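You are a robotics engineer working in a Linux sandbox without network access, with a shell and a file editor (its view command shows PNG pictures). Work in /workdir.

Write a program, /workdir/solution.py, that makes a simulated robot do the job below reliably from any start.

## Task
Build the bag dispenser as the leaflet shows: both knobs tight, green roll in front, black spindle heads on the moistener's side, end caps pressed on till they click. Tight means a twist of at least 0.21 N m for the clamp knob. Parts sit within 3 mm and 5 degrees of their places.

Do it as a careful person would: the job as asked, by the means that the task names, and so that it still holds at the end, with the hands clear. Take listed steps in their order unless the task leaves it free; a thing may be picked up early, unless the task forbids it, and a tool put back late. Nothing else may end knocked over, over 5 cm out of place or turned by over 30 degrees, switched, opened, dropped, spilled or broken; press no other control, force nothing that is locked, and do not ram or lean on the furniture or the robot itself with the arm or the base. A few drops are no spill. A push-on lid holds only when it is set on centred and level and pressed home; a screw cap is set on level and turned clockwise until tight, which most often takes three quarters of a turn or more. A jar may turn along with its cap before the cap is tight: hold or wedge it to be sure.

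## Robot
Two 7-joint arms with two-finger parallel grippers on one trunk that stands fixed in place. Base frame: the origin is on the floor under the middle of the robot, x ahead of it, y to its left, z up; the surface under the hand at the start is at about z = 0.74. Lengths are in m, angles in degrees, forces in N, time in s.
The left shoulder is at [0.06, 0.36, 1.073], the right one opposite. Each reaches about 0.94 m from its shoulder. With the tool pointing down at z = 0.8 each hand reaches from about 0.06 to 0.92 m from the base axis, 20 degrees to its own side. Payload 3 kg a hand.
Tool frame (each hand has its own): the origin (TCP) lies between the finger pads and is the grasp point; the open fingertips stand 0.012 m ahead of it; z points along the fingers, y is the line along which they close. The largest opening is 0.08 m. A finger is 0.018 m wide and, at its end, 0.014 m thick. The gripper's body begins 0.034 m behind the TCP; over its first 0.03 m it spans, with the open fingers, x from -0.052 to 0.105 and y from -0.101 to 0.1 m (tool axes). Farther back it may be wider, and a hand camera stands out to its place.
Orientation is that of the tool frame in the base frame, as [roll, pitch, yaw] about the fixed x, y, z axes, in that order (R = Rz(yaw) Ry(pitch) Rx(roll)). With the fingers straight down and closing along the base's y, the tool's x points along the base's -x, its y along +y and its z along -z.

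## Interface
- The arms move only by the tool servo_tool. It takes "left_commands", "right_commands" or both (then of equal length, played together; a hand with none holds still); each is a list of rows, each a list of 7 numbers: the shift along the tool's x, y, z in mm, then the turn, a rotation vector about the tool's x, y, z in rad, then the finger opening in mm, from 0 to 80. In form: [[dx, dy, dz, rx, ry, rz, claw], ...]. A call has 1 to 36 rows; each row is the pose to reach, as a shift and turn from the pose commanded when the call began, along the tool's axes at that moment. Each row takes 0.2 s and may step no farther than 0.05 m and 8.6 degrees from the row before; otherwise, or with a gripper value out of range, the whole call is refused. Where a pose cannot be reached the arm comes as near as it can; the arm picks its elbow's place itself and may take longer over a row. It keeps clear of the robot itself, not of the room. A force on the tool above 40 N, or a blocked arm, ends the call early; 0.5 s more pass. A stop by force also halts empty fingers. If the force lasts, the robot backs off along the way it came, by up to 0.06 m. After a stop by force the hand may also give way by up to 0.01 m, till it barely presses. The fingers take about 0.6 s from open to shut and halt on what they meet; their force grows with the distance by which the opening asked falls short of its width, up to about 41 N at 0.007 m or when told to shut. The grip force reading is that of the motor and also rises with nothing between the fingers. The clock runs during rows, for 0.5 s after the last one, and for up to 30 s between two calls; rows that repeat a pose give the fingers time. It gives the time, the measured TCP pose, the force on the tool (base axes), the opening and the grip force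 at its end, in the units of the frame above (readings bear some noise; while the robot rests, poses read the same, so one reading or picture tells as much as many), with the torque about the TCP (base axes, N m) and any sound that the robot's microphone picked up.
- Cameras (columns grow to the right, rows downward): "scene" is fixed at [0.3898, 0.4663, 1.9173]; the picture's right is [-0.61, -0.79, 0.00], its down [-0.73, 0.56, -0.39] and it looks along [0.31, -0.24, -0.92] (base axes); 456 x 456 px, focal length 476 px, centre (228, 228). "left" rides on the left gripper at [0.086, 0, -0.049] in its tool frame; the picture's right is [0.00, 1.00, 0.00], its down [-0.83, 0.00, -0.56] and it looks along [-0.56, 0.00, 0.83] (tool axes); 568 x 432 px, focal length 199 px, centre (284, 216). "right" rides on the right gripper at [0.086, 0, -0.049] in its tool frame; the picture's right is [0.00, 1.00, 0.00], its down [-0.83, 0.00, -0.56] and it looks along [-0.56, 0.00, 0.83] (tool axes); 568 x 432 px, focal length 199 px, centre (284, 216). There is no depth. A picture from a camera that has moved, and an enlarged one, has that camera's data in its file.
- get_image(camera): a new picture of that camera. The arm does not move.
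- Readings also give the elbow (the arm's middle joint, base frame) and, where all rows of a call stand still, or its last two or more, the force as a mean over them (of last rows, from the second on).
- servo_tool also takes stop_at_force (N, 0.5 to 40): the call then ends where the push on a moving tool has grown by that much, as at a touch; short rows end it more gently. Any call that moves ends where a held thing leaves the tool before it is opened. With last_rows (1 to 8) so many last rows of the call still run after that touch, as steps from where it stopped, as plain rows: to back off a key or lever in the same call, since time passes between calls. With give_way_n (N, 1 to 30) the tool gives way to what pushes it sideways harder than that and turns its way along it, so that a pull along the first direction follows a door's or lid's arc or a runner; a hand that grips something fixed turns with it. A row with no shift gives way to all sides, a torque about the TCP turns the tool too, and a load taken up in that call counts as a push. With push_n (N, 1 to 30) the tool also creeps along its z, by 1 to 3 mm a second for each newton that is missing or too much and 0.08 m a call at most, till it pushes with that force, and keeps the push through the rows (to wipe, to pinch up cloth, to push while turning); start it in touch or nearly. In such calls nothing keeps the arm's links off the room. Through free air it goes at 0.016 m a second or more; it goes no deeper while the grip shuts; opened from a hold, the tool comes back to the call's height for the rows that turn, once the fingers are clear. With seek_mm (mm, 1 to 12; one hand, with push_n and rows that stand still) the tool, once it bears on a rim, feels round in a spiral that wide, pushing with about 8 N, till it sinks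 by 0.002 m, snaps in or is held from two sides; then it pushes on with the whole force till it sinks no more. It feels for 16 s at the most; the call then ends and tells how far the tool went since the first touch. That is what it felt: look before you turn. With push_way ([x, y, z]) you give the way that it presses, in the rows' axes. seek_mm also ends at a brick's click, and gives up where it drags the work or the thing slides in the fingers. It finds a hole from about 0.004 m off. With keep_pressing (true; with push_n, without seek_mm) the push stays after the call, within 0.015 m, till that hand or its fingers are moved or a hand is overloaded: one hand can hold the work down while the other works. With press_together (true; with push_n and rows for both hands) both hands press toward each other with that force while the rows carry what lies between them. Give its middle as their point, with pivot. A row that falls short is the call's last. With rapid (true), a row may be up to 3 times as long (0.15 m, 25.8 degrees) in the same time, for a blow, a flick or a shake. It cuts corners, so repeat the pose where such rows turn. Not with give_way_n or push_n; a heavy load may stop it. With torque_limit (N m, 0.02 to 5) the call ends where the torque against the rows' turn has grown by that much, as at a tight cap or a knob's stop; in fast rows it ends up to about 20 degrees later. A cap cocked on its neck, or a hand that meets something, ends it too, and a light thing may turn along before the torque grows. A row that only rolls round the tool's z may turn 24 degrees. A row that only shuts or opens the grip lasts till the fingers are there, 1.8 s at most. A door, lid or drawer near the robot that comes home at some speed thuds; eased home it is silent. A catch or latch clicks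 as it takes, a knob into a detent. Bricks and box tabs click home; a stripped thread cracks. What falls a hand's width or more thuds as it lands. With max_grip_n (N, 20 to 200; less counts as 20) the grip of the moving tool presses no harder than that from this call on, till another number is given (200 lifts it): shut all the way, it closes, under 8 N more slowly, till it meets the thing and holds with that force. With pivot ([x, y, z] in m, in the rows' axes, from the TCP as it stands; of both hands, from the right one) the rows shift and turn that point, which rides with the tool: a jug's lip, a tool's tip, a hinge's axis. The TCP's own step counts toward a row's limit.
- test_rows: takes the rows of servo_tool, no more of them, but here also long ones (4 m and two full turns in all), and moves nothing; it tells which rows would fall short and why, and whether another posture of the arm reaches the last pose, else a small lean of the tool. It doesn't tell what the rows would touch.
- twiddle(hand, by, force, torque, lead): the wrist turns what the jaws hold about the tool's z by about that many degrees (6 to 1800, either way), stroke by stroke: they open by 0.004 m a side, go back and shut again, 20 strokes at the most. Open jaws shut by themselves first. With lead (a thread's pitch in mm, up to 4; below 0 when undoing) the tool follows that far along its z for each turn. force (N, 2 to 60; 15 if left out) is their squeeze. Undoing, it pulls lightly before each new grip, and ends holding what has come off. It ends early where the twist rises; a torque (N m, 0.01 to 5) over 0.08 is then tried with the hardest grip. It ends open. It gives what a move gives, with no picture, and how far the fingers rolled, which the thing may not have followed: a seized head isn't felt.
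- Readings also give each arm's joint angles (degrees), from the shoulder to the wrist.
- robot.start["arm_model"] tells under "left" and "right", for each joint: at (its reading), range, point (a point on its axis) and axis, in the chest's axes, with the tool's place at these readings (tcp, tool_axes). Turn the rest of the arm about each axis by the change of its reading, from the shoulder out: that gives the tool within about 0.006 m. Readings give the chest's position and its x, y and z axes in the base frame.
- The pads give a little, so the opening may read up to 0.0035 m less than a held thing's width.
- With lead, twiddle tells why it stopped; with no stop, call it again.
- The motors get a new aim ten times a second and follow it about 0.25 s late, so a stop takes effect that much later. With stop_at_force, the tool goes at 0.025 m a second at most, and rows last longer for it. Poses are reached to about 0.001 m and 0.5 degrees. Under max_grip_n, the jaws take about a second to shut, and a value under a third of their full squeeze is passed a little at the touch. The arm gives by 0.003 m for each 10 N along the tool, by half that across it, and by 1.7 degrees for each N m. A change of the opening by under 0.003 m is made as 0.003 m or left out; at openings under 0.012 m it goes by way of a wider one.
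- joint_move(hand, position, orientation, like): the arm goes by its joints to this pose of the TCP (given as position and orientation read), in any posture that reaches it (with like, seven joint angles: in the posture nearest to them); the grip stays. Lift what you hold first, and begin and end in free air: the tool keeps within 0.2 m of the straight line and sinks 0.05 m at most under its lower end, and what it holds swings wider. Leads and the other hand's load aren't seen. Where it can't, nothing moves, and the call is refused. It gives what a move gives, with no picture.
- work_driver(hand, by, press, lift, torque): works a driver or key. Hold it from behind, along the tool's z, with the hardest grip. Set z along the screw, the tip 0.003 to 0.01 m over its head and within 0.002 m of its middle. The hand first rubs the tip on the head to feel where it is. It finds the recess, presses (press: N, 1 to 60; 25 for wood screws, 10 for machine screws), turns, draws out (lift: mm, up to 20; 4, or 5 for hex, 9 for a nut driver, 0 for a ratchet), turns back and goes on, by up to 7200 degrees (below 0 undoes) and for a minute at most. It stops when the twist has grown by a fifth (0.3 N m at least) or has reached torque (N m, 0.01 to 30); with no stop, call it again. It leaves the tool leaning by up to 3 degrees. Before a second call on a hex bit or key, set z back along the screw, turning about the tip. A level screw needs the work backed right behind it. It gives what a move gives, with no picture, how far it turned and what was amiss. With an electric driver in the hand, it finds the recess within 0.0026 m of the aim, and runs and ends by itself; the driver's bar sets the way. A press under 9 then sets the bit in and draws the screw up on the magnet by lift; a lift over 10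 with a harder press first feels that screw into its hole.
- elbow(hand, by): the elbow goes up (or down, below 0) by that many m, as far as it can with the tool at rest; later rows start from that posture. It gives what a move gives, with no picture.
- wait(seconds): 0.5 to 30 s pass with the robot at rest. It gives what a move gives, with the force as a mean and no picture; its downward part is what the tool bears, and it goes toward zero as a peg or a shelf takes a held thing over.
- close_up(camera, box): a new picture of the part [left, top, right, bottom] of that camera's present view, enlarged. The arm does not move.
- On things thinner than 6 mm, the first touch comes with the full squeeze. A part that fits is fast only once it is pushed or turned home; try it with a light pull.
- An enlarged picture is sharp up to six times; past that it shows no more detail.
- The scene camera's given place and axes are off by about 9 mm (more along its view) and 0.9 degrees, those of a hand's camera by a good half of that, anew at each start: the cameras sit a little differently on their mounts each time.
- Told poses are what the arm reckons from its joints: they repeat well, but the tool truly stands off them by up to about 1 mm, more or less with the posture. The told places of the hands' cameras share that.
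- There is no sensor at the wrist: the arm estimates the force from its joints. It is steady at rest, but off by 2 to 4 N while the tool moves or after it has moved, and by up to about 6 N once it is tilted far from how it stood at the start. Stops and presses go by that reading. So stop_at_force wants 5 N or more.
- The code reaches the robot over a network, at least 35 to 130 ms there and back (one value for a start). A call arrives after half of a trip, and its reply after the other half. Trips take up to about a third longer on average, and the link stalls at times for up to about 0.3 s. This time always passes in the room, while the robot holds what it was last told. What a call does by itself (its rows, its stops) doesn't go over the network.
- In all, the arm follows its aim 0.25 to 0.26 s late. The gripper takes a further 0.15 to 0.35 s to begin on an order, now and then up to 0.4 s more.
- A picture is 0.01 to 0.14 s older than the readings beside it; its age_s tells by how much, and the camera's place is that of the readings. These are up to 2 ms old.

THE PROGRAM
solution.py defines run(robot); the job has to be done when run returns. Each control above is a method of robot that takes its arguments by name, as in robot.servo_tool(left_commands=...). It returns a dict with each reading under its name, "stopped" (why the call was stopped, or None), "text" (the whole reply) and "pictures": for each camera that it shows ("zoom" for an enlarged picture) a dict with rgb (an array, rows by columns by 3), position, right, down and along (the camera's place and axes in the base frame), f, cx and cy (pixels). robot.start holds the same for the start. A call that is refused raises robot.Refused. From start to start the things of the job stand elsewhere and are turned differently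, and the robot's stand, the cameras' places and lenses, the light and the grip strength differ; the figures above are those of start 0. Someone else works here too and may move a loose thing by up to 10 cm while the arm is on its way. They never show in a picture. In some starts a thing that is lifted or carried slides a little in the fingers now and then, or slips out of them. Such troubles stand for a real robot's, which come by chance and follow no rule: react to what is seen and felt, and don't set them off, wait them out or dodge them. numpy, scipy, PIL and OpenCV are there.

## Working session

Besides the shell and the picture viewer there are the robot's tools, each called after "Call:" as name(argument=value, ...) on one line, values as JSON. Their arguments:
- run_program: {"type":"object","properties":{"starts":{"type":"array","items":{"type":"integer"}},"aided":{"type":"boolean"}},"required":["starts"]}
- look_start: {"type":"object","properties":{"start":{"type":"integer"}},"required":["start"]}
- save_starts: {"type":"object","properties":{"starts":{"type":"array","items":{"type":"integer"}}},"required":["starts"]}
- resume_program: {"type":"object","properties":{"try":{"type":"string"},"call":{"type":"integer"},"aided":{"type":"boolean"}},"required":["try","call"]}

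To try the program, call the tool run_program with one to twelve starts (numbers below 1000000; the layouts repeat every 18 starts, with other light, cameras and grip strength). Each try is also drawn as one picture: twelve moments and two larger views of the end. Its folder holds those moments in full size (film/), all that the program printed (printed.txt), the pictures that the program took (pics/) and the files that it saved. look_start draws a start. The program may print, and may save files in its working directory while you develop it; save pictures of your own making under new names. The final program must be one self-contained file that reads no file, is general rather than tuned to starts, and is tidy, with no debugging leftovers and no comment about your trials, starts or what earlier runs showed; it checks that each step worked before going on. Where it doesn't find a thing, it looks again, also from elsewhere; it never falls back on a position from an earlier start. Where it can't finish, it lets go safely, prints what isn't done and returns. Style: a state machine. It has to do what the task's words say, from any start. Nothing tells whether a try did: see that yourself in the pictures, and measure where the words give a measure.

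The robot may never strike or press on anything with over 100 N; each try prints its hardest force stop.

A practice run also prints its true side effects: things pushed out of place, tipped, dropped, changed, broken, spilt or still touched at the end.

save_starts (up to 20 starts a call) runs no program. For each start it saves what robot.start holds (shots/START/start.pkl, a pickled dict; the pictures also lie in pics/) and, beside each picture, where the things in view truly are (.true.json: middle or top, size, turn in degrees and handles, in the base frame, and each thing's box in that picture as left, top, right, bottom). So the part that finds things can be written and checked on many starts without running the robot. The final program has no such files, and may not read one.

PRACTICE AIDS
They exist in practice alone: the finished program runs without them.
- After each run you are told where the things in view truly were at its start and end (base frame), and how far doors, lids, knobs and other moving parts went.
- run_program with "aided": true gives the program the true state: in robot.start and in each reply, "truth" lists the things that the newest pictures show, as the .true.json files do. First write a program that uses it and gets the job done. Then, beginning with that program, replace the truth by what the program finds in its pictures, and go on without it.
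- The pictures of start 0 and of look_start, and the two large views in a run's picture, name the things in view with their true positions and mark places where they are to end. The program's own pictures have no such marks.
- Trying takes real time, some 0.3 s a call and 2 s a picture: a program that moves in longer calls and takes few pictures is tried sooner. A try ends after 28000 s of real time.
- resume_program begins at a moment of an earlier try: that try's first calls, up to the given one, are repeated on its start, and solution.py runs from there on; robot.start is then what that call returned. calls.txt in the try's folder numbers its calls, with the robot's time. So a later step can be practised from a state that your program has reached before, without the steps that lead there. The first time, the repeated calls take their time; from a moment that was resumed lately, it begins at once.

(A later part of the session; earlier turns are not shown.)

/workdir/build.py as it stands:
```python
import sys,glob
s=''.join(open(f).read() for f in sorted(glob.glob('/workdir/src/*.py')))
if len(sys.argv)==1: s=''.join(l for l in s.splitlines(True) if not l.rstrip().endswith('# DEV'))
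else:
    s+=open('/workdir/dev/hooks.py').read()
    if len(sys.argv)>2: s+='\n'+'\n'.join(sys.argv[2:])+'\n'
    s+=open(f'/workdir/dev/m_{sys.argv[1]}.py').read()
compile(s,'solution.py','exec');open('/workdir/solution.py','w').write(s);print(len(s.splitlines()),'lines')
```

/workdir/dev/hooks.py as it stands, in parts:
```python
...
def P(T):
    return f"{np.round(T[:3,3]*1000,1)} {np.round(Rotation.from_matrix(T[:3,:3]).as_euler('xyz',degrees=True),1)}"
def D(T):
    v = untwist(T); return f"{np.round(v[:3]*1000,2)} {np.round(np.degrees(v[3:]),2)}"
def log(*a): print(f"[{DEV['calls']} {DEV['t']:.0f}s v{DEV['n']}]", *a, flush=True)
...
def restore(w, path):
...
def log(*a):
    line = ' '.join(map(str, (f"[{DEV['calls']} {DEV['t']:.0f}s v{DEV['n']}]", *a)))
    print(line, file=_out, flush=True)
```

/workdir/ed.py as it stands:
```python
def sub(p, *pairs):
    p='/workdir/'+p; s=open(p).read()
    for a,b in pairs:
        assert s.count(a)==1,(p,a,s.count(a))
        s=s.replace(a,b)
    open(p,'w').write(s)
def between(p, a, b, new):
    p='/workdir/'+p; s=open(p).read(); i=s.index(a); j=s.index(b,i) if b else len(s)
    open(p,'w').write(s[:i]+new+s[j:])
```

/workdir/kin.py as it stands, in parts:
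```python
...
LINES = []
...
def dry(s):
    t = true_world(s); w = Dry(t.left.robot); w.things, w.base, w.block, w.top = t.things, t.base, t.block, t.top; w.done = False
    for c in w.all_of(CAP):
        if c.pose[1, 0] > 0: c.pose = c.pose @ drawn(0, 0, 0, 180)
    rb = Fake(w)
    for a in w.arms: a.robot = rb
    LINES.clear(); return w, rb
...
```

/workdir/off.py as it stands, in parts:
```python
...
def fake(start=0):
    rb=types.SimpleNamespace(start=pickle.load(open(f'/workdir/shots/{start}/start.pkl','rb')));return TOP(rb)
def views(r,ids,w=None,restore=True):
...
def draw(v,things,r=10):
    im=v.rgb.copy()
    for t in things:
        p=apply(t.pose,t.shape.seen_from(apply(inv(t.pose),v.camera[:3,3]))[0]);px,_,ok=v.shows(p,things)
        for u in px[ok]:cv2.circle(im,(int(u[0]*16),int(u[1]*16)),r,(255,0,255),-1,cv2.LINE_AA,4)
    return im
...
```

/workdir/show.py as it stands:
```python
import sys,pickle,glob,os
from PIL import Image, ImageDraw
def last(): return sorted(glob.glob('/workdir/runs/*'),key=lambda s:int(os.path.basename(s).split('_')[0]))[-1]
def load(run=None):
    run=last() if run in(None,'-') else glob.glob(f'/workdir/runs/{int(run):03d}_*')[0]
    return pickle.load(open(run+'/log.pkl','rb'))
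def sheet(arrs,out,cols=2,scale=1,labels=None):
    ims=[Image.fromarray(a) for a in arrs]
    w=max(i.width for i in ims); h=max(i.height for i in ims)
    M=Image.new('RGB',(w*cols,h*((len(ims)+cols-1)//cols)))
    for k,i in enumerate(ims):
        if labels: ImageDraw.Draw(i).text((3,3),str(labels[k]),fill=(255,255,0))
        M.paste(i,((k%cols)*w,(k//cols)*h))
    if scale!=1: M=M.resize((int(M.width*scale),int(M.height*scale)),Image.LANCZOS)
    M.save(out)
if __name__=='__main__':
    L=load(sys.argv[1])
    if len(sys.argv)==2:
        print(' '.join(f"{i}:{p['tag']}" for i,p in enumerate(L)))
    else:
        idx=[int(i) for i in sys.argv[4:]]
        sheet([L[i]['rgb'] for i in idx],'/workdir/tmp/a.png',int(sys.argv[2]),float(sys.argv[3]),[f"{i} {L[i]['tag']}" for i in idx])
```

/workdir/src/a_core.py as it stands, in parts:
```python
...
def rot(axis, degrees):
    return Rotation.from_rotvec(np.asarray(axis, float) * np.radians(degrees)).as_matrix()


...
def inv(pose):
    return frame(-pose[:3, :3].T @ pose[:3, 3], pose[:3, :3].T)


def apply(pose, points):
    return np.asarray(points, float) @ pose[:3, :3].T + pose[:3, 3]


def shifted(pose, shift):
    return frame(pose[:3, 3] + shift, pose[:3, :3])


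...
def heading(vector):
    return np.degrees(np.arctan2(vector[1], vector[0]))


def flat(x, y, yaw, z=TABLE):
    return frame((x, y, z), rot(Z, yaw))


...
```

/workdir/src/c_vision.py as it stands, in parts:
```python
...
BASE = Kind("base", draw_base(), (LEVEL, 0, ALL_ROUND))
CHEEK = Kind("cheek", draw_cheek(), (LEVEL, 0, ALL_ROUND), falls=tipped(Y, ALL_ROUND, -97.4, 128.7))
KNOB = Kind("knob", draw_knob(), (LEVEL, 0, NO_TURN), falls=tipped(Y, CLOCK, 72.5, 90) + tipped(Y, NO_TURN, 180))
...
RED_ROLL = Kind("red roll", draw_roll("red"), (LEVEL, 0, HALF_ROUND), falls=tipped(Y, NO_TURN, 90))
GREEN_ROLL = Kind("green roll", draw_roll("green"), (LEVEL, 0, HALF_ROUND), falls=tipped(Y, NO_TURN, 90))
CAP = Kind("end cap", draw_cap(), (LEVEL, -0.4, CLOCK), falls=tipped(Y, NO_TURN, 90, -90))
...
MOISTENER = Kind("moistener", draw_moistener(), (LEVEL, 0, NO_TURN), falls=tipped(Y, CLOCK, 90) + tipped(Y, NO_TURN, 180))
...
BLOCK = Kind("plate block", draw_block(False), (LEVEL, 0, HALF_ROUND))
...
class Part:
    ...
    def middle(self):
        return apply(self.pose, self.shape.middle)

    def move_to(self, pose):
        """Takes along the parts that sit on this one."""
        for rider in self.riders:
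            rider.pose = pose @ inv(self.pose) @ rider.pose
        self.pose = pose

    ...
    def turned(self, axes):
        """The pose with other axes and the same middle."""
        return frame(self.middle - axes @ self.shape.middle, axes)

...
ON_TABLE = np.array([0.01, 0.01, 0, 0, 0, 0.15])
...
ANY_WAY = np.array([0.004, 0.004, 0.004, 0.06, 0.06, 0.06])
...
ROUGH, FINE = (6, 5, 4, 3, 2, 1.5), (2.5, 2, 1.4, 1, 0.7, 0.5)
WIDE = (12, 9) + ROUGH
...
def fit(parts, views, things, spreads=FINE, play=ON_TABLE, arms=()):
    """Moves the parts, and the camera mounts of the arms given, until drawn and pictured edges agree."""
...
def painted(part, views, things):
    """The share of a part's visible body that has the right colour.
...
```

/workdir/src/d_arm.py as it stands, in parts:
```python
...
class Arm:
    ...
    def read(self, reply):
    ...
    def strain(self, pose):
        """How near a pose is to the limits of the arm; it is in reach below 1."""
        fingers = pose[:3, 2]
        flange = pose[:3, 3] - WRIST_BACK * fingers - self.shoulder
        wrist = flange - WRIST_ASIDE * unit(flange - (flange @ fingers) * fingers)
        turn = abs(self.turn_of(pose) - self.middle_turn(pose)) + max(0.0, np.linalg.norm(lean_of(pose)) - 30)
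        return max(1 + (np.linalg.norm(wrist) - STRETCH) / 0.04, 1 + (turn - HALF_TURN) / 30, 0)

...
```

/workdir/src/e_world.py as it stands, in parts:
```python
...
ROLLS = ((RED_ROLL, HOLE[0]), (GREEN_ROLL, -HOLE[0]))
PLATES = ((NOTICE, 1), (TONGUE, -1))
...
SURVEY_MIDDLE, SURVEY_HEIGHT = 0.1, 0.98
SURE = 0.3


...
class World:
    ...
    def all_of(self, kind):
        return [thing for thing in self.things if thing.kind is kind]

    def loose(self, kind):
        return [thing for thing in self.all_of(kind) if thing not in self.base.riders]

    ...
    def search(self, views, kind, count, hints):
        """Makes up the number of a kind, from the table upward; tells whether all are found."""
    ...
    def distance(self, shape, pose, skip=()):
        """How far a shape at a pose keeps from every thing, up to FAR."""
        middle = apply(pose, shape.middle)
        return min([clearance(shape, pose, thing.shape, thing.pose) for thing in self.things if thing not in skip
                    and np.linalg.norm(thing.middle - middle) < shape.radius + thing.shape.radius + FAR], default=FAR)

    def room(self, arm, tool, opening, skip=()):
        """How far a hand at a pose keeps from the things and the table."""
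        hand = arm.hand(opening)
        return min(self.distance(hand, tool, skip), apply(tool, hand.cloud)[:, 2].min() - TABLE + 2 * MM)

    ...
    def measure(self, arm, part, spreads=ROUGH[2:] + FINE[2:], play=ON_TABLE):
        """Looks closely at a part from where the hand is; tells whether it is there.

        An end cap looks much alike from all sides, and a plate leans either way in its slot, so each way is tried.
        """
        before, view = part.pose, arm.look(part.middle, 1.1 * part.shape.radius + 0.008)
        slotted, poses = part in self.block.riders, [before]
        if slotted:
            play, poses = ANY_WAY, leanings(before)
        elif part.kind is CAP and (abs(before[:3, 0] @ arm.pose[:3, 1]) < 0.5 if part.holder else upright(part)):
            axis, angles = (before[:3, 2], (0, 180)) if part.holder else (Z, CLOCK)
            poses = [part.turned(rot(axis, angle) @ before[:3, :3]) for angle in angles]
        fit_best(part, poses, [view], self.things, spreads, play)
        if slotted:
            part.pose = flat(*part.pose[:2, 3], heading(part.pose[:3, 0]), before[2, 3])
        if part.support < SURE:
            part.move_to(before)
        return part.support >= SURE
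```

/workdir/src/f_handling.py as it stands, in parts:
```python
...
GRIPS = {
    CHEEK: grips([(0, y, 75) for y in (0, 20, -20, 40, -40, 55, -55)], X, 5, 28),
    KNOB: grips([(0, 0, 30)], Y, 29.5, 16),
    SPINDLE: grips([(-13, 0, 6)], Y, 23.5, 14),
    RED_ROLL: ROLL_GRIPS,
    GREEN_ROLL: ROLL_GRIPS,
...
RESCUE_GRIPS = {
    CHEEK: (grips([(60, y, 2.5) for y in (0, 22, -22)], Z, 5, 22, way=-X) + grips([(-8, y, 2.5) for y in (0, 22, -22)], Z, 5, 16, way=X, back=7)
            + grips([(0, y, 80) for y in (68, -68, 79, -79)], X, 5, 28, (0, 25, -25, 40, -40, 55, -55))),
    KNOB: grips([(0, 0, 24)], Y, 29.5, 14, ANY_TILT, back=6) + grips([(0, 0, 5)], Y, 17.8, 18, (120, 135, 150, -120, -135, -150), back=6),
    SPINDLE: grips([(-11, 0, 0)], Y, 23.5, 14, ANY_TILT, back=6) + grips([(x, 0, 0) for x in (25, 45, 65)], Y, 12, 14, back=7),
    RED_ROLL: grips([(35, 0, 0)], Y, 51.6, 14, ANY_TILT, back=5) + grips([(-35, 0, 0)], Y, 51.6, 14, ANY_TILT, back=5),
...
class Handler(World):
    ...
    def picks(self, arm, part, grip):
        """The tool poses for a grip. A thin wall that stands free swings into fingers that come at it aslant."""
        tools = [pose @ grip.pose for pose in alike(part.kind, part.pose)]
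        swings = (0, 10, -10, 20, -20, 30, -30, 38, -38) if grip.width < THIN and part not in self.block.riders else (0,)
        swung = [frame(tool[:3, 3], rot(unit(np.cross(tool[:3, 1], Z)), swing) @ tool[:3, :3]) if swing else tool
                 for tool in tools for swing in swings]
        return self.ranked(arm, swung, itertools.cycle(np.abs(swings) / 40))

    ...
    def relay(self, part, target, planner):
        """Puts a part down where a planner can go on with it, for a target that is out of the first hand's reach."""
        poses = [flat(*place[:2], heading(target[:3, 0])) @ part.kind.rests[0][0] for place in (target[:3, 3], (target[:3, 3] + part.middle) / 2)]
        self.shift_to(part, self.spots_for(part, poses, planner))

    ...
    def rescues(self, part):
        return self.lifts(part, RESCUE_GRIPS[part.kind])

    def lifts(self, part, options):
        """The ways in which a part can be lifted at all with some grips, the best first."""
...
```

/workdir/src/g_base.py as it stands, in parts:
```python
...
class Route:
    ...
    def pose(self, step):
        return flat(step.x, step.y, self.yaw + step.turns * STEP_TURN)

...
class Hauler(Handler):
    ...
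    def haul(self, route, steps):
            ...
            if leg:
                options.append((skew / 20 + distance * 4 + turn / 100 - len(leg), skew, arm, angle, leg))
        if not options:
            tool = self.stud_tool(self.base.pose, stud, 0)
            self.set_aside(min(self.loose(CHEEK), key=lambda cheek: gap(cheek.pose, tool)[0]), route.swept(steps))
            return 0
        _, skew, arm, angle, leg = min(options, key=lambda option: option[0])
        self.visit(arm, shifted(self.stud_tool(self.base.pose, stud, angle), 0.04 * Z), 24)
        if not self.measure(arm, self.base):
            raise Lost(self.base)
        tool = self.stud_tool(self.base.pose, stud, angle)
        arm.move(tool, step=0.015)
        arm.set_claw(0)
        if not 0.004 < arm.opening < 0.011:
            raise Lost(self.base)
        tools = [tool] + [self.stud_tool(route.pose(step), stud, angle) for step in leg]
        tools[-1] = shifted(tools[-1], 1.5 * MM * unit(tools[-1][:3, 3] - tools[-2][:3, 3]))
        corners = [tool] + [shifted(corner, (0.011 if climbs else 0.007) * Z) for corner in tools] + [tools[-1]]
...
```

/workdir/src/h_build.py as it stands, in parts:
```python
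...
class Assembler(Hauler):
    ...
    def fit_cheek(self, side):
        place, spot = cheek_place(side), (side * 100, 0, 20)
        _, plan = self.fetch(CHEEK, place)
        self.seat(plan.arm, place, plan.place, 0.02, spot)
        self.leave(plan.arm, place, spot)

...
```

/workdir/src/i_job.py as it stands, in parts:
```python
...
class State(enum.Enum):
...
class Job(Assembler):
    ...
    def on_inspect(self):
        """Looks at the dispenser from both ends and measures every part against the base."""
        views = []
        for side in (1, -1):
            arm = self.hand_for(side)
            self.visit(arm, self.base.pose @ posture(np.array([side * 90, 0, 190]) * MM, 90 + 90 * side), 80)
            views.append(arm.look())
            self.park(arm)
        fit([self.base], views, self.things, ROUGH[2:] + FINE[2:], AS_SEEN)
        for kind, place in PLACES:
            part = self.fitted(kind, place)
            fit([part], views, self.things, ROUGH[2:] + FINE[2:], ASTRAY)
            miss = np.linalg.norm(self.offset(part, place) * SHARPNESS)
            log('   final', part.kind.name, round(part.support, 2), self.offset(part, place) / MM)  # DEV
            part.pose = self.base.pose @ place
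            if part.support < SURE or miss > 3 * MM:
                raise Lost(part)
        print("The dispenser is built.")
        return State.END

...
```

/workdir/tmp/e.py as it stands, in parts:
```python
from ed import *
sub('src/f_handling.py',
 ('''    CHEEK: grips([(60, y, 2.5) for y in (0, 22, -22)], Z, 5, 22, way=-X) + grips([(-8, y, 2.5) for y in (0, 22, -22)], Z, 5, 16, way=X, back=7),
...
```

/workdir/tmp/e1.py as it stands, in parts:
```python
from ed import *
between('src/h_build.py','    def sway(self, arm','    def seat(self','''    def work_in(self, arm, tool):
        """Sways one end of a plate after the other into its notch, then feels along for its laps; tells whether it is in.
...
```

View /workdir/tmp/a.png

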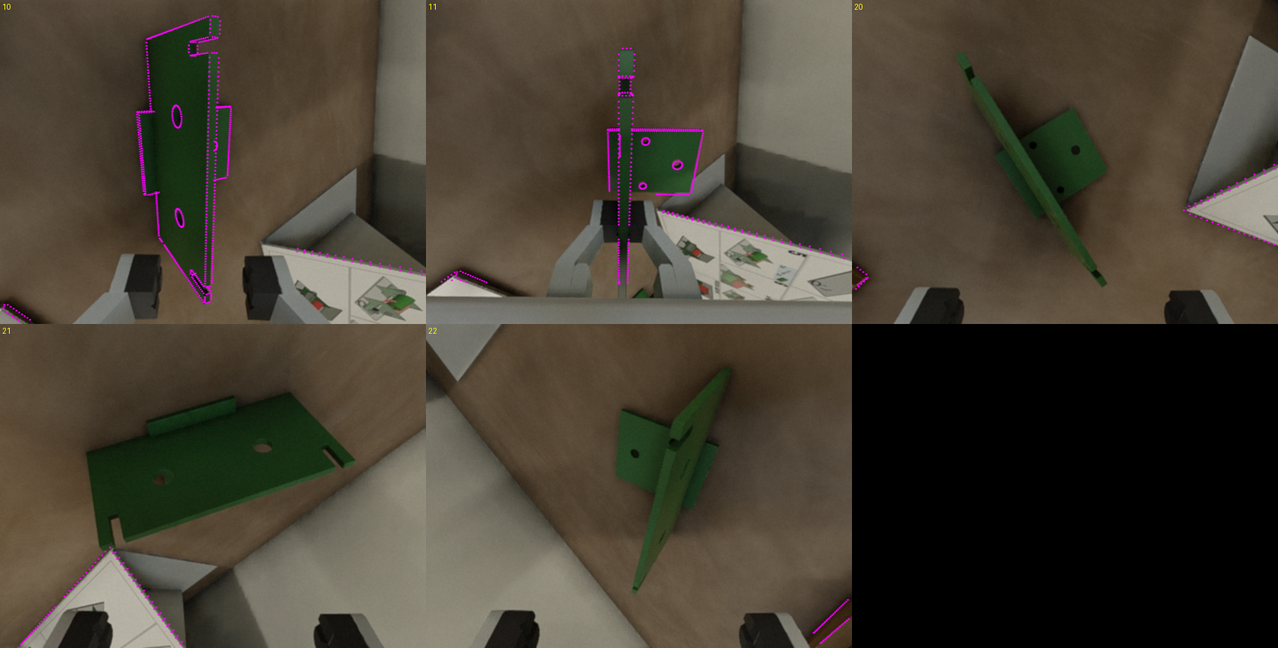

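```bash
cd /workdir && cat kin.py | head -60; cat > t23.py <<'EOF'
from off import *
w=fake(133%18); restore(w,'/workdir/runs/062_start133/s/63.pkl')
c=max(w.all_of(CHEEK),key=lambda c:c.pose[0,3]); print(P(c.pose))
print('lifts',len(w.lifts(c,GRIPS[CHEEK])),'rescues',len(w.rescues(c)))
for p in w.rescues(c)[:8]: print(P(p.grip.pose),P(p.pick),round(p.arm.strain(p.pick),2))
a=w.left
for g in RESCUE_GRIPS[CHEEK]:
    pk=w.picks(a,c,g)
    if pk: print(np.round(g.pose[:3,3]*1000),[ (round(x[0],2),round(a.strain(x[1]),2),round(w.room(a,x[1],g.width+g.spare)*1000,1)) for x in pk[:4]])
EOF
python3 t23.py 2>&1 | sed 's/np.float64//g; s/  */ /g' | cut -c1-170 | head -30
```

```text
# offline kinematic harness: whole job on true layouts, no vision, no physics
from off import *
import time, traceback
QUIET = os.environ.get('V') is None
LINES = []
def log(*a):
    line = ' '.join(map(str, a)); LINES.append(line)
    if not QUIET: print(line, flush=True)
import off
for k, v in dict(log=log, snap=lambda *a: None, report=lambda *a: None).items(): setattr(off, k, v)
class Refused(Exception): pass
class Fake:
    Refused = Refused
    def __init__(self, w): self.w = w; self.t = 0; self.calls = 0; self.warn = collections.Counter(); self.picks = 0; self.held = {}
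    def width(self, arm, pose):
        pts = np.stack(np.meshgrid([-6, 0, 6], np.arange(-40, 40.1, .5), [-4, 2, 8, 11]), -1).reshape(-1, 3) * MM
        pts = pts[np.abs(pts[:, 1]) <= arm.opening / 2 + 1e-4]
        ys = [pts[t.shape.distance(apply(inv(t.pose) @ pose, pts)) < 0, 1] for t in self.w.things]
        for t, y in zip(self.w.things, ys):
            if t.kind is CHEEK and len(y): return 0.005
        ys = np.concatenate(ys); return float(np.ptp(ys)) if len(ys) else 0.0
    def servo_tool(self, **k):
        r = dict(stopped=None, time_s=self.t, text='x'); self.calls += 1
        for a in self.w.arms:
            pose, opening = a.pose, a.opening; rows = k.get(a.name + '_commands')
            if rows:
                assert 1 <= len(rows) <= 36
                prev = a.pose
                for n, row in enumerate(rows):
                    pose = a.pose @ twist(np.r_[np.array(row[:3]) * MM, row[3:6]]); d, an = gap(prev, pose); prev = pose
                    if d > .0501 or an > 8.6: raise Refused(f'step {d} {an}')
                    where = next(f.name for f in traceback.extract_stack()[::-1] if f.name not in ('servo_tool', 'call', 'play', 'move', 'travel', 'visit', 'settle', 'feel', 'set_claw', '<genexpr>')) if n == 0 else where
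                    if a.strain(pose) > 1.15: self.warn[f'strain {where}'] += 1
                    if n % 2 == 0 or n == len(rows) - 1:
                        if clearance(a.hand(), pose, a.other.hand(), a.other.pose) < 0.012: self.warn[f'hands {where}'] += 1
                        if where not in ('haul', 'slide_block', 'back_up', 'centre_roll', 'seat', 'put_down', 'set_cap', 'press_cap', 'release', 'grasp'):
                            if self.w.room(a, pose, a.opening, [a.load]) < -1 * MM: self.warn[f'room {where}'] += 1
                self.t += .2 * len(rows) + .5
                claw = rows[-1][6] * MM
                opening = claw if claw > 0 else a.opening if a.load else self.width(a, pose)
            r.update({a.name + '_position': pose[:3, 3], a.name + '_orientation': Rotation.from_matrix(pose[:3, :3]).as_euler('xyz', degrees=True),
                      a.name + '_gripper_width': opening, a.name + '_contact_force': [0, 0, 0], a.name + '_torque': [0, 0, 0], a.name + '_finger_force': 0, a.name + '_joint angles': [0] * 7})
        return r
class Dry(Job):
    def measure(self, *a, **k): return True
    def sight(self, *a, **k): pass
    def on_survey(self): self.tour(); return State.BASE
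    def tighten(self, knob, side):
        arm = self.hand_for(side); self.visit(arm, shifted(self.over_knob(side), 0.03 * Z), 42); arm.move(self.over_knob(side)); knob.pose = self.base.pose @ knob_place(side)
        arm.move(shifted(self.over_knob(side), 0.06 * Z))
    def squeeze(self): return True
    def inspect(self, *a, **k): return np.zeros(3)
    def on_inspect(self): self.done = True; return State.END
Arm.look = lambda *a, **k: None
Arm.call = off._call
def dry(s):
    t = true_world(s); w = Dry(t.left.robot); w.things, w.base, w.block, w.top = t.things, t.base, t.block, t.top; w.done = False
    for c in w.all_of(CAP):
        if c.pose[1, 0] > 0: c.pose = c.pose @ drawn(0, 0, 0, 180)
    rb = Fake(w)
[986.1 300.7 740. ] [ 0. 0. -39.6]
lifts 0 rescues 12
[ 0. -68. 80.] [180. -25. 90.] [942.7 248.3 820. ] [147.5 -21.5 63.5] 0.92
[ 0. -68. 80.] [180. 25. -90.] [942.7 248.3 820. ] [-147.5 21.5 -116.5] 0.92
[ 0. -68. 80.] [180. -40. 90.] [942.7 248.3 820. ] [143. -33.8 73.2] 0.85
[ 0. -68. 80.] [180. 40. -90.] [942.7 248.3 820. ] [-143. 33.8 -106.8] 0.85
[ 0. -68. 80.] [180. -55. 90.] [942.7 248.3 820. ] [134.8 -45.2 85.9] 0.94
[ 0. -79. 80.] [180. -25. 90.] [935.7 239.9 820. ] [147.5 -21.5 63.5] 0.78
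[ 0. -68. 80.] [180. 55. -90.] [942.7 248.3 820. ] [-134.8 45.2 -94.1] 0.94
[ 0. -79. 80.] [180. 25. -90.] [935.7 239.9 820. ] [-147.5 21.5 -116.5] 0.78
[ 0. -68. 80.] [((2.9), (0.92), (4.4)), ((3.11), (0.76), (1.5))]
[ 0. -68. 80.] [((3.12), (0.85), (4.3)), ((3.32), (0.74), (1.3))]
[ 0. -68. 80.] [((3.54), (0.94), (4.7))]
[ 0. -68. 80.] [((2.98), (0.92), (4.4)), ((3.2), (0.76), (1.5))]
[ 0. -68. 80.] [((3.21), (0.85), (4.3)), ((3.43), (0.74), (1.3))]
[ 0. -68. 80.] [((3.65), (0.94), (4.7))]
[ 0. -79. 80.] [((2.76), (0.78), (4.4)), ((2.97), (0.62), (1.5))]
[ 0. -79. 80.] [((2.88), (0.98), (7.9)), ((2.98), (0.72), (4.3)), ((3.18), (0.6), (1.3))]
[ 0. -79. 80.] [((3.41), (0.82), (4.7))]
[ 0. -79. 80.] [((2.84), (0.78), (4.4)), ((3.06), (0.62), (1.5))]
[ 0. -79. 80.] [((2.96), (0.98), (7.9)), ((3.08), (0.72), (4.3)), ((3.29), (0.6), (1.3))]
[ 0. -79. 80.] [((3.55), (0.84), (4.7))]
```

```bash
cd /workdir && PYTHONPATH=.:$PYTHONPATH python3 - <<'EOF'
from ed import *
sub('src/f_handling.py',
('''        """Puts a part down where a planner can go on with it, for a target that is out of the first hand's reach."""
        poses = [flat(*place[:2], heading(target[:3, 0])) @ part.kind.rests[0][0] for place in (target[:3, 3], (target[:3, 3] + part.middle) / 2)]
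''','''        """Puts a part down, turned like its target or as it is, where a planner can go on with it."""
        poses = [flat(*place[:2], heading(pose[:3, 0])) @ part.kind.rests[0][0]
                 for pose in (target, part.pose) for place in (target[:3, 3], (target[:3, 3] + part.middle) / 2)]
'''))
EOF
cat moved.py; sed -n 60,80p kin.py; cat > t23.py <<'EOF'
from kin import *
import kin
w,rb=dry(7); restore(w,'/workdir/runs/062_start133/s/63.pkl')
for side in (1,-1):
    w.fit_cheek(side)
print('\n'.join(l for l in LINES if l[0]!=' '), dict(rb.warn))
EOF
python3 t23.py 2>&1 | sed 's/np.float64//g; s/  */ /g' | cut -c1-170 | tail
```

```text
# list TROUBLE "not where" events with stock positions before/after
import re,glob,sys,numpy as np
for d in sorted(glob.glob('runs/0[4-9]*'))+sorted(glob.glob('runs/1*')):
    try:L=open(d+'/log.txt').read().split('\n')
    except:continue
    stocks=[];cur=None;ev=[]
    for l in L:
        m=re.search(r'stock ([a-z ]+) \[([^\]]*)\]',l)
        if m:
            if cur is None:cur=[];stocks.append((cur,list(ev)));ev=[]
            cur.append((m[1],np.array(m[2].split(),float)))
        else:
            cur=None
            if 'TROUBLE' in l or 'SLIP' in l:ev.append(l)
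    for (a,_),(b,e) in zip(stocks,stocks[1:]):
        m=e and re.search(r'the ([a-z ]+) is not where',e[0])
        if m:
            A=[p for n,p in a if n==m[1]];B=[p for n,p in b if n==m[1]]
            A2=[p for p in A if all(np.linalg.norm(p-q)>8 for q in B)];B2=[q for q in B if all(np.linalg.norm(p-q)>8 for p in A)]
            print(d[5:],e[0][:14],m[1],[tuple(p.round().astype(int).tolist()) for p in A2],'->',[tuple(p.round().astype(int).tolist()) for p in B2])
    rb = Fake(w)
    for a in w.arms: a.robot = rb
    LINES.clear(); return w, rb
def summary(s, w, rb, t0):
    takes = [l.split()[1] for l in LINES if l.startswith('take')]
    print(s, 'OK ' if w.done else 'FAIL', f'{time.time()-t0:.0f}s sim {rb.t:.0f} hauls', sum('haul' in l for l in LINES), 'takes', len(takes), dict(collections.Counter(takes) - collections.Counter(cheek=2, knob=2, red=1, green=1, spindle=2, end=2, notice=1, tongue=1, moistener=1)),
          dict(rb.warn), set(l[:110] for l in LINES if 'TROUBLE' in l), flush=True)
if __name__ == '__main__':
    import io, contextlib
    for s in map(int, sys.argv[1:]):
        t0 = time.time(); w, rb = dry(s)
        with contextlib.redirect_stdout(io.StringIO() if QUIET else sys.stdout): w.run()
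        summary(s, w, rb, t0)
take cheek right [ 856.4 -134.7 815. ] [-180. 25. 179.4] [ 832. -174.8 815. ] [-180. 25. 179.4]
take cheek right [ 832. -174.8 815. ] [-180. 0. 179.4] [726. 59.7 823. ] [180. 0. 1.7]
take cheek left [942.7 248.3 820. ] [147.5 -21.5 63.5] [833.7 122.6 820. ] [180. -25. 50.4]
take cheek left [877. 175. 815.] [160. 0. 50.4] [702.4 184.1 823. ] [-180. 0. -178.3] {}
```

```bash
cd /workdir && python3 moved.py | cut -c1-150
```

```text
040_start44 [28 79s v10] T cheek [(842, -168, 782)] -> [(797, -176, 782)]
041_start47 [540 1189s v15 notice plate [(893, 454, 786)] -> [(830, 479, 786)]
041_start47 [568 1257s v16 notice plate [] -> []
041_start47 [596 1326s v17 notice plate [] -> []
041_start47 [624 1393s v19 notice plate [] -> []
041_start47 [652 1462s v20 notice plate [] -> []
041_start48 [204 499s v59] knob [(601, -145, 756)] -> [(643, 7, 769)]
045_start90 [199 351s v54] knob [(651, -89, 756)] -> [(646, -99, 756)]
045_start90 [250 466s v72] knob [] -> []
045_start90 [292 560s v86] knob [(646, -100, 756)] -> [(584, -74, 756)]
045_start90 [327 647s v99] knob [(584, -74, 756)] -> [(597, -75, 756)]
045_start90 [1367 2736s v4 notice plate [(806, 524, 792)] -> []
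045_start92 [1162 2232s v3 green roll [] -> []
045_start92 [1192 2317s v3 end cap [] -> []
048_start100 [38 89s v12] T red roll [(725, 280, 766)] -> [(715, 349, 766)]
048_start102 [43 102s v13]  base [(785, 93, 754)] -> [(722, 100, 754)]
053_start108 [121 245s v33] cheek [(857, -126, 782)] -> [(850, -203, 782)]
053_start108 [525 1264s v15 green roll [(631, 389, 766)] -> [(608, 377, 766)]
053_start108 [695 1640s v20 end cap [] -> []
053_start108 [728 1726s v22 end cap [] -> []
053_start113 [118 246s v33] cheek [(827, -277, 782), (917, 119, 782)] -> [(645, -127, 790), (1007, 96, 782)]
053_start114 [89 168s v28]  cheek [(951, 232, 782), (867, -203, 782)] -> [(671, -38, 791), (672, 144, 790)]
059_start118 [139 274s v37] cheek [(894, -165, 782)] -> [(843, -221, 782)]
059_start118 [233 470s v71] knob [] -> []
059_start121 [85 179s v23]  base [] -> []
060_start124 [107 210s v29] cheek [(929, 228, 782)] -> [(842, 192, 782)]
060_start125 [263 622s v71] knob [(608, -198, 756), (714, -136, 756)] -> [(651, 20, 768), (606, -135, 756)]
061_start126 [381 945s v103 red roll [(717, 390, 766)] -> [(738, 457, 766)]
061_start127 [555 1301s v14 red roll [(728, 343, 766)] -> [(626, 546, 766)]
061_start129 [94 216s v25]  base [(769, 58, 754)] -> [(741, 100, 754)]
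061_start130 [571 1300s v14 end cap [(661, 525, 752), (715, 503, 752)] -> [(691, 192, 797), (693, 552, 752)]
062_start134 [47 122s v15]  base [(780, 33, 754)] -> [(590, 23, 754)]
062_start134 [99 234s v30]  base [(590, 23, 754)] -> [(622, -39, 754)]
062_start134 [187 413s v55] cheek [(842, -167, 782)] -> [(874, -117, 782)]
```

```bash
cd /workdir && cat > kin3.py <<'EOF'
# offline: a loose part is displaced just before its step; does the step still plan through?
from kin import *
import io, contextlib, warnings
warnings.simplefilter('ignore')
def save(w): return [(t, t.pose, list(t.riders), t.fast) for t in w.things], [(a.pose, a.opening, a.claw) for a in w.arms], w.block_home
def load(w, st):
    for t, p, r, f in st[0]: t.pose, t.riders, t.fast, t.holder, t.doubted = p, list(r), f, None, False
    for a, (p, o, c) in zip(w.arms, st[1]): a.pose, a.opening, a.claw, a.load = p, o, c, None
    w.block_home = st[2]; w.tried.clear()
N = int(os.environ.get('N', 4)); STEP = dict(CHEEKS=[CHEEK], KNOBS=[KNOB], ROLLS=[RED_ROLL, GREEN_ROLL], CAPS=[CAP], PLATES=[BLOCK], MOISTENER=[MOISTENER])
ONLY = os.environ.get('ONLY', ','.join(STEP)).split(',')
tot = collections.Counter()
for s in map(int, sys.argv[1:]):
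    w, rb = dry(s); state = State.SURVEY
    while state is not State.INSPECT:
        st = save(w)
        for k in range(N if state.name in STEP and state.name in ONLY else 0):
            rng = np.random.default_rng([s, k, int(os.environ.get('SEED', 0))]); load(w, st)
            parts = [p for kind in STEP[state.name] for p in w.loose(kind)]; t = parts[k % len(parts)]; p0 = t.pose
            for _ in range(200):
                t.move_to(shifted(t.turned(rot(Z, rng.uniform(-25, 25)) @ p0[:3, :3]), rot(Z, rng.uniform(0, 360))[:, 0] * rng.uniform(.045, .1)))
                if w.distance(t.shape, t.pose, [t, *t.riders]) > .008 and apply(t.pose, t.shape.cloud)[:, 0].min() > .56 and abs(t.middle[1] - .08) < .56: break
                t.move_to(p0)
            where = P(t.pose); LINES.clear(); t0 = time.time(); res = 'OK'; rb.warn.clear()
            try: getattr(w, 'on_' + state.name.lower())()
            except Trouble as e: res = 'FAIL ' + str(e)
            tot[state.name, res[:4]] += 1
            warn = {a: b for a, b in rb.warn.items() if a not in ('room turn_cheek', 'room thread')}
            if res != 'OK' or warn: print(s, k, t.kind.name, ' '.join(where.split()), res, warn, f'{time.time()-t0:.0f}s', flush=True)
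        load(w, st); state = getattr(w, 'on_' + state.name.lower())()
print(dict(tot))
EOF
(N=6 timeout 3000 python3 kin3.py 0 1 2 3 4 5 6 7 8 > tmp/k3a.txt 2>&1 &); N=6 timeout 3000 python3 kin3.py 9 10 11 12 13 14 15 16 17 > tmp/k3b.txt 2>&1; sleep 45; cat tmp/k3a.txt tmp/k3b.txt | cut -c1-190
```

```text
Still running in the background as job /tmp/bash_jobs.1000/2162e53e260b (pid 12881).
```

```bash
cd /workdir && cat tmp/k3a.txt tmp/k3b.txt | sed 's/\[ /[/g' | cut -c1-190
```

```text
0 0 knob [641.4 -165.3 740. ] [0. 0. 4.3] OK {'room sink': 1} 1s
0 2 knob [628.3 -134.4 740. ] [0. 0. 6.5] OK {'room sink': 1} 1s
0 3 plate block [967.5 453. 740. ] [0. 0. -82.3] FAIL there is no place to which a hand can bring the notice plate {} 9s
0 4 plate block [936.5 568.2 740. ] [0. 0. -82.8] OK {'strain slide_block': 2} 1s
1 0 knob [720.4 -195.2 740. ] [0. 0. 97.6] OK {'room sink': 1} 4s
1 1 knob [623.4 -166.1 740. ] [0. 0. -108.4] OK {'room sink': 1} 1s
1 2 knob [608.2 -150.4 740. ] [0. 0. 94.4] OK {'room sink': 1} 1s
1 5 knob [759.8 -164.7 740. ] [0. 0. -105.7] OK {'room sink': 1} 8s
2 0 knob [579.2 -119. 740. ] [0. 0. -94.4] OK {'room sink': 1} 1s
3 1 cheek [972.8 376. 740. ] [0. 0. -16.] FAIL there is no place to which a hand can bring the cheek {} 13s
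3 5 cheek [1002.8 334.6 740. ] [0. 0. -26.2] FAIL there is no place to which a hand can bring the cheek {} 18s
3 0 knob [663.4 -86.2 740. ] [0. 0. -103.7] OK {'room sink': 1} 1s
4 0 knob [633.5 -44.4 740. ] [0. 0. -51.9] OK {'room sink': 1} 1s
4 1 knob [681.5 -102.7 740. ] [0. 0. -110.] OK {'room sink': 1} 1s
4 2 knob [581.5 -179.6 740. ] [0. 0. -61.4] OK {'room sink': 1} 1s
5 0 knob [649.1 -332.5 740. ] [0. 0. 97.3] OK {'room sink': 1} 3s
5 1 knob [618.1 -214.8 740. ] [0. 0. -86.3] OK {'room sink': 1} 4s
5 3 knob [777. -207.7 740. ] [0. 0. -89.4] OK {'room sink': 1} 3s
5 4 knob [665.9 -282.6 740. ] [0. 0. 90.] OK {'room sink': 1} 4s
5 5 knob [751.5 -290.4 740. ] [0. 0. -90.7] OK {'room sink': 1} 3s
6 5 cheek [1036.2 209.3 740. ] [0. 0. -93.1] FAIL there is no place to which a hand can bring the cheek {} 15s
6 0 knob [799.5 -159.3 740. ] [0. 0. -67.3] OK {'room sink': 1} 3s
6 2 knob [767.8 -121.7 740. ] [0. 0. -36.7] OK {'room sink': 1} 1s
7 1 cheek [981.1 335. 740. ] [0. 0. -8.5] FAIL there is no place to which a hand can bring the cheek {} 13s
7 3 cheek [981.7 255.8 740. ] [0. 0. 1.8] FAIL there is no place to which a hand can bring the cheek {} 12s
7 0 knob [706. -186.8 740. ] [0. 0. -94.7] OK {'room sink': 1} 1s
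7 1 knob [765.3 -101.2 740. ] [0. 0. -59.5] OK {'room sink': 2} 1s
7 4 knob [619.2 -65.1 740. ] [0. 0. -115.8] OK {'room sink': 1} 1s
8 0 knob [654.5 -231.6 740. ] [0. 0. -69.6] OK {'room sink': 1} 1s
8 2 knob [673.3 -116.2 740. ] [0. 0. -77.] OK {'room sink': 1} 1s
8 5 knob [645.5 -167.9 740. ] [0. 0. -85.6] OK {'room sink': 1} 1s
8 0 plate block [986.5 456.8 740. ] [0. 0. -84.7] FAIL there is no place to which a hand can bring the notice plate {} 10s
8 4 plate block [987.8 484.5 740. ] [0. 0. -82.3] FAIL there is no place to which a hand can bring the notice plate {} 14s
{('CHEEKS', 'OK'): 49, ('KNOBS', 'OK'): 54, ('ROLLS', 'OK'): 54, ('CAPS', 'OK'): 54, ('PLATES', 'OK'): 51, ('PLATES', 'FAIL'): 3, ('MOISTENER', 'OK'): 54, ('CHEEKS', 'FAIL'): 5}
9 0 knob [574.8 -180.2 740. ] [0. 0. 67.9] OK {'room sink': 1} 1s
9 1 knob [732.7 -37.4 740. ] [0. 0. -72.1] OK {'room sink': 2} 1s
9 2 knob [593.2 -135.4 740. ] [0. 0. 63.1] OK {'room sink': 2} 1s
9 3 knob [726.5 -37.6 740. ] [0. 0. -100.3] OK {'room sink': 2} 1s
9 4 knob [605.6 -172.6 740. ] [0. 0. 74.8] OK {'room sink': 1} 1s
9 5 knob [752.6 -88.7 740. ] [0. 0. -72.8] OK {'room sink': 1} 1s
9 2 plate block [909.3 630.6 740. ] [0. 0. -111.] OK {'strain slide_block': 7} 1s
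9 3 plate block [977.5 570.7 740. ] [0. 0. -127.3] FAIL there is no place to which a hand can bring the notice plate {} 8s
10 0 knob [590.7 -158.2 740. ] [0. 0. -137.5] OK {'room sink': 2} 1s
10 1 knob [718.3 -246.1 740. ] [0. 0. -96.4] OK {'room sink': 2} 3s
10 2 knob [609.3 -246.6 740. ] [0. 0. -131.4] OK {'room sink': 1} 1s
10 3 knob [785.1 -148.7 740. ] [0. 0. -67.7] OK {'room sink': 2} 3s
10 4 knob [575. -198.7 740. ] [0. 0. -116.6] OK {'room sink': 1} 1s
10 5 knob [701.9 -203.7 740. ] [0. 0. -94.3] OK {'room sink': 2} 4s
11 1 cheek [1035.4 194.3 740. ] [0. 0. 20.] FAIL there is no place to which a hand can bring the cheek {} 20s
11 3 cheek [1008.8 249.8 740. ] [0. 0. 22.2] FAIL there is no place to which a hand can bring the cheek {} 22s
11 0 knob [657.6 -64.2 740. ] [0. 0. -100.5] OK {'room sink': 1} 1s
11 1 plate block [950.6 420. 740. ] [0. 0. -125.9] OK {'strain slide_block': 9} 1s
11 5 plate block [928.9 486.5 740. ] [0. 0. -132.2] OK {'strain slide_block': 11} 1s
12 3 knob [667.5 -101.2 740. ] [0. 0. -77.4] OK {'room sink': 1} 1s
12 0 plate block [968.3 480.1 740. ] [0. 0. -118.5] OK {'strain slide_block': 21} 1s
12 2 plate block [966.1 516.4 740. ] [0. 0. -108.9] FAIL there is no place to which a hand can bring the notice plate {} 11s
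12 3 plate block [944.8 550. 740. ] [0. 0. -81.5] FAIL there is no place to which a hand can bring the notice plate {} 15s
12 4 plate block [982.4 514.8 740. ] [0. 0. -110.7] FAIL there is no place to which a hand can bring the notice plate {} 14s
12 5 plate block [948.7 581.8 740. ] [0. 0. -94.5] FAIL there is no place to which a hand can bring the notice plate {} 13s
13 1 knob [606.9 -56.5 740. ] [0. 0. -117.8] OK {'room sink': 2} 1s
13 5 knob [625.7 -50.2 740. ] [0. 0. -124.5] OK {'room sink': 1} 1s
14 0 knob [584.1 -195.2 740. ] [0. 0. -81.9] OK {'room sink': 2} 1s
14 1 knob [632.6 -190.7 740. ] [0. 0. -98.9] OK {'room sink': 1} 1s
14 3 knob [729.6 -219.2 740. ] [0. 0. -91.3] OK {'room sink': 1} 5s
14 4 knob [632.6 -181.4 740. ] [0. 0. -85.2] OK {'room sink': 1} 2s
14 5 knob [727. -156.2 740. ] [0. 0. -65.1] OK {'room sink': 1} 1s
15 0 knob [672.7 -284.6 740. ] [0. 0. -7.4] OK {'room sink': 1} 2s
16 3 knob [637.6 -113.2 740. ] [0. 0. -115.9] OK {'room sink': 1} 1s
16 1 plate block [942.1 525.6 740. ] [0. 0. -34.3] OK {'strain slide_block': 17} 2s
16 5 plate block [942.6 487.1 740. ] [0. 0. -42.6] OK {'strain slide_block': 8} 2s
17 1 knob [760.2 -63.3 740. ] [0. 0. -84.2] OK {'room sink': 1} 1s
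17 2 knob [582.6 -234.2 740. ] [0. 0. -66.3] OK {'room sink': 1} 1s
17 3 knob [672.7 -162.4 740. ] [0. 0. -96.4] OK {'room sink': 1} 1s
17 4 knob [590. -110.9 740. ] [0. 0. -91.8] OK {'room sink': 1} 1s
17 5 knob [699.9 -71.4 740. ] [0. 0. -109.8] OK {'room sink': 1} 1s
17 0 plate block [960.1 507.4 740. ] [0. 0. -88.7] FAIL there is no place to which a hand can bring the notice plate {} 13s
17 1 plate block [966.1 515. 740. ] [0. 0. -98.2] FAIL there is no place to which a hand can bring the notice plate {} 8s
17 4 plate block [947. 383.4 740. ] [0. 0. -123.1] OK {'strain slide_block': 3} 1s
{('CHEEKS', 'OK'): 52, ('KNOBS', 'OK'): 54, ('ROLLS', 'OK'): 54, ('CAPS', 'OK'): 54, ('PLATES', 'OK'): 47, ('PLATES', 'FAIL'): 7, ('MOISTENER', 'OK'): 54, ('CHEEKS', 'FAIL'): 2}
```

```bash
cd /workdir && cat > t24.py <<'EOF'
from off import *
ims=[]
for r,i in (('62.134',14),('62.134',29),('62.133',9)):
    w,(v,)=views(r,[i]); b=w.all_of(BASE)[0]; p0=b.pose
    for name,sp,pl in (('std',ROUGH[2:]+FINE[2:],ON_TABLE),('wide',WIDE,ON_TABLE),('rough',ROUGH+FINE[2:],ON_TABLE),('any',ROUGH+FINE[2:],ANY_WAY)):
        b.pose=p0; fit([b],[v],w.things,sp,pl); print(r,i,name,D(inv(p0)@b.pose),round(b.support,2),round(painted(b,[v],w.things),2))
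    ims.append(draw(v,[b]))
sheet(ims,'tmp/a.png',3,.75,[0,1,2])
EOF
python3 t24.py; for r in runs/05[5-9]_* runs/06*; do grep -ah "measure .* base" $r/log.txt | awk '{print $7}' ; done | sort -n | awk '{a[NR]=$1} END{print NR, a[1],a[2],a[3],a[4],a[5],a[6],a[10],a[20],a[int(NR/2)]}'
```

```text
62.134 14 std [ 1.4  -1.61 -0.  ] [0.   0.   0.47] 0.28 1.0
62.134 14 wide [ 1.27 -1.33  0.  ] [ 0.    0.   -0.91] 0.89 1.0
62.134 14 rough [ 1.31 -1.38 -0.  ] [ 0.    0.   -0.96] 0.59 1.0
62.134 14 any [ 0.9  -1.64 -0.31] [-0.    0.74 -0.46] 0.78 1.0
62.134 29 std [-0.15  0.01  0.  ] [ 0.    0.   -0.12] 0.31 1.0
62.134 29 wide [-0.07 -0.02 -0.  ] [ 0.    0.   -0.03] 0.63 0.99
62.134 29 rough [-0.15  0.01  0.  ] [ 0.    0.   -0.13] 0.31 1.0
62.134 29 any [ 0.38  0.32 -1.77] [ 0.98 -0.9  -0.5 ] 0.37 0.99
62.133 9 std [-0.93 -1.39  0.  ] [0.   0.   0.43] 0.57 1.0
62.133 9 wide [ 1.13 -1.29 -0.  ] [0.   0.   0.35] 0.59 1.0
62.133 9 rough [ 1.19 -1.35  0.  ] [0.   0.   0.43] 0.5 1.0
62.133 9 any [ 0.32 -0.47  0.79] [-0.11  0.28  0.33] 0.6 1.0
582 0.28 0.31 0.32 0.32 0.34 0.34 0.39 0.43 0.77
```

```bash
cd /workdir && PYTHONPATH=.:$PYTHONPATH python3 - <<'EOF'
from ed import *
sub('src/g_base.py',('''        if not self.measure(arm, self.base):
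''','''        if not self.measure(arm, self.base, ROUGH):
'''))
EOF
cat > sup.py <<'EOF'
import re,glob,sys,collections,numpy as np
S=collections.defaultdict(list)
for d in sorted(glob.glob('runs/*')):
    if int(d[5:8])<int(sys.argv[1]): continue
    try:L=open(d+'/log.txt',errors='ignore').read().split('\n')
    except:continue
    for l in L:
        m=re.search(r'measure \w+ ([a-z ]+?) +(held )?([01]\.\d+)',l)
        if m:S['m '+m[1]+(' held' if m[2] else '')].append((float(m[3]),d[5:],l.split(']')[0]))
        if ' sight ' in l:
            for n,s in re.findall(r'([a-z][a-z ]+?) ([01]\.\d\d) \[',l.split(' sight ')[1]):S['s '+n].append((float(s),d[5:],l.split(']')[0]))
        m=re.search(r'(final|stock) ([a-z ]+?) (?:\[.*\] )?([01]\.\d+)( \[|$)',l)
        if m:S[m[1][:2]+' '+m[2]].append((float(m[3]),d[5:],l.split(']')[0]))
for k in sorted(S):
    v=sorted(x for x in S[k] if x[0]>0.15)
    if v[0][0]<0.45: print(k,len(v),[x[0] for x in v[:6]],np.median([x[0] for x in v]),v[0][1:])
EOF
python3 sup.py 59
```

```text
fi green roll 20 [0.34, 0.56, 0.57, 0.58, 0.58, 0.61] 0.655 ('061_start128', '[762 1598s v210')
fi red roll 20 [0.43, 0.45, 0.48, 0.49, 0.53, 0.54] 0.57 ('059_start116', '[821 1688s v220')
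fi spindle 40 [0.4, 0.44, 0.49, 0.5, 0.51, 0.51] 0.61 ('061_start131', '[716 1480s v194')
m base 582 [0.28, 0.31, 0.32, 0.32, 0.34, 0.34] 0.77 ('062_start134', '[47 122s v15')
m cheek 48 [0.38, 0.51, 0.52, 0.57, 0.57, 0.6] 0.86 ('059_start121', '[219 430s v60')
m cheek held 50 [0.33, 0.53, 0.54, 0.61, 0.62, 0.66] 0.79 ('059_start121', '[226 440s v61')
m green roll 21 [0.41, 0.42, 0.46, 0.46, 0.48, 0.5] 0.52 ('061_start127', '[712 1650s v200')
m knob 54 [0.29, 0.48, 0.65, 0.66, 0.7, 0.71] 0.78 ('059_start118', '[233 470s v71')
m moistener held 27 [0.36, 0.37, 0.37, 0.4, 0.49, 0.54] 0.6 ('059_start117', '[780 1601s v212')
m red roll 33 [0.34, 0.38, 0.4, 0.42, 0.43, 0.44] 0.49 ('062_start135', '[421 1020s v117')
m red roll held 33 [0.42, 0.49, 0.5, 0.51, 0.54, 0.58] 0.65 ('061_start128', '[410 1023s v114')
s moistener 74 [0.31, 0.33, 0.35, 0.35, 0.35, 0.35] 0.62 ('059_start117', '[705 1451s v192')
st base 70 [0.22, 0.22, 0.24, 0.24, 0.24, 0.24] 0.67 ('060_start109', '[876 1878s v237')
st cheek 118 [0.2, 0.2, 0.54, 0.54, 0.54, 0.55] 0.68 ('060_start109', '[840 1778s v221')
st end cap 128 [0.19, 0.3, 0.3, 0.31, 0.31, 0.32] 0.51 ('061_start128', '[19 42s v8')
st knob 121 [0.21, 0.3, 0.56, 0.56, 0.58, 0.58] 0.71 ('059_start117', '[860 1736s v236')
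st leaflet 70 [0.28, 0.28, 0.28, 0.28, 0.43, 0.43] 0.54 ('061_start127', '[19 41s v8')
st moistener 70 [0.41, 0.41, 0.44, 0.46, 0.47, 0.48] 0.61 ('059_start121', '[105 222s v31')
st red roll 60 [0.41, 0.43, 0.45, 0.45, 0.45, 0.46] 0.65 ('061_start127', '[650 1555s v186')
st spindle 76 [0.38, 0.39, 0.39, 0.4, 0.4, 0.4] 0.47 ('062_start133', '[62 181s v23')
st tongue bar 46 [0.18, 0.24, 0.36, 0.37, 0.37, 0.38] 0.58 ('059_start117', '[860 1736s v236')
```

```bash
cd /workdir && for r in runs/04[4-9]_* runs/05* runs/06*; do grep -aH "measure .* 0\.[0-2][0-9]* \[\|sight.* 0\.[0-2][0-9] \[" $r/log.txt; done | sed 's/^runs.//; s/.log.txt//; s/_start/./; s/\[[^][]*\] \[[^][]*\]//g; s/ [0-9]*s v/ v/; s/  */ /g' | awk '{printf "%s | ", $0} END{print ""}' | cut -c1-4000
```

```text
045.90:[199 v54] measure right knob held 0.23  | 045.90:[201 v55] measure right knob held 0.25  | 045.90:[250 v72] measure right knob held 0.26  | 045.90:[252 v73] measure right knob held 0.26  | 045.90:[329 v100] measure right knob held 0.28  | 045.90:[1367 v404] measure left notice plate 0.14  | 048.100:[38 v12] measure left red roll 0.19  | 053.108:[121 v33] measure right cheek 0.01  | 053.108:[525 v151] measure left green roll 0.04  | 053.114:[89 v28] sight base 0.81 cheek 0.26  | 059.118:[139 v37] measure right cheek 0.03  | 059.118:[233 v71] measure right knob 0.29  | 060.124:[107 v29] measure left cheek 0.02  | 061.126:[381 v103] measure left red roll 0.07  | 061.127:[555 v149] measure left red roll 0.11  | 061.130:[571 v148] measure left end cap 0.0  | 062.134:[47 v15] measure left base 0.28  | 062.134:[187 v55] measure right cheek 0.04  | 
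```

```bash
cd /workdir && PYTHONPATH=.:$PYTHONPATH python3 - <<'EOF'
from ed import *
sub('src/e_world.py',('SURE = 0.3\n','SURE, LIKELY = 0.3, 0.22  # the support that a part needs when it is searched for, and where it is expected\n'),
('''        if part.support < SURE:
            part.move_to(before)
        return part.support >= SURE
''','''        if part.support < LIKELY:
            part.move_to(before)
        return part.support >= LIKELY
'''))
sub('src/h_build.py',('if part.support < SURE:','if part.support < LIKELY:'))
sub('src/i_job.py',('if part.support < SURE or','if part.support < LIKELY or'))
EOF
python3 build.py full
```

```text
2453 lines
```

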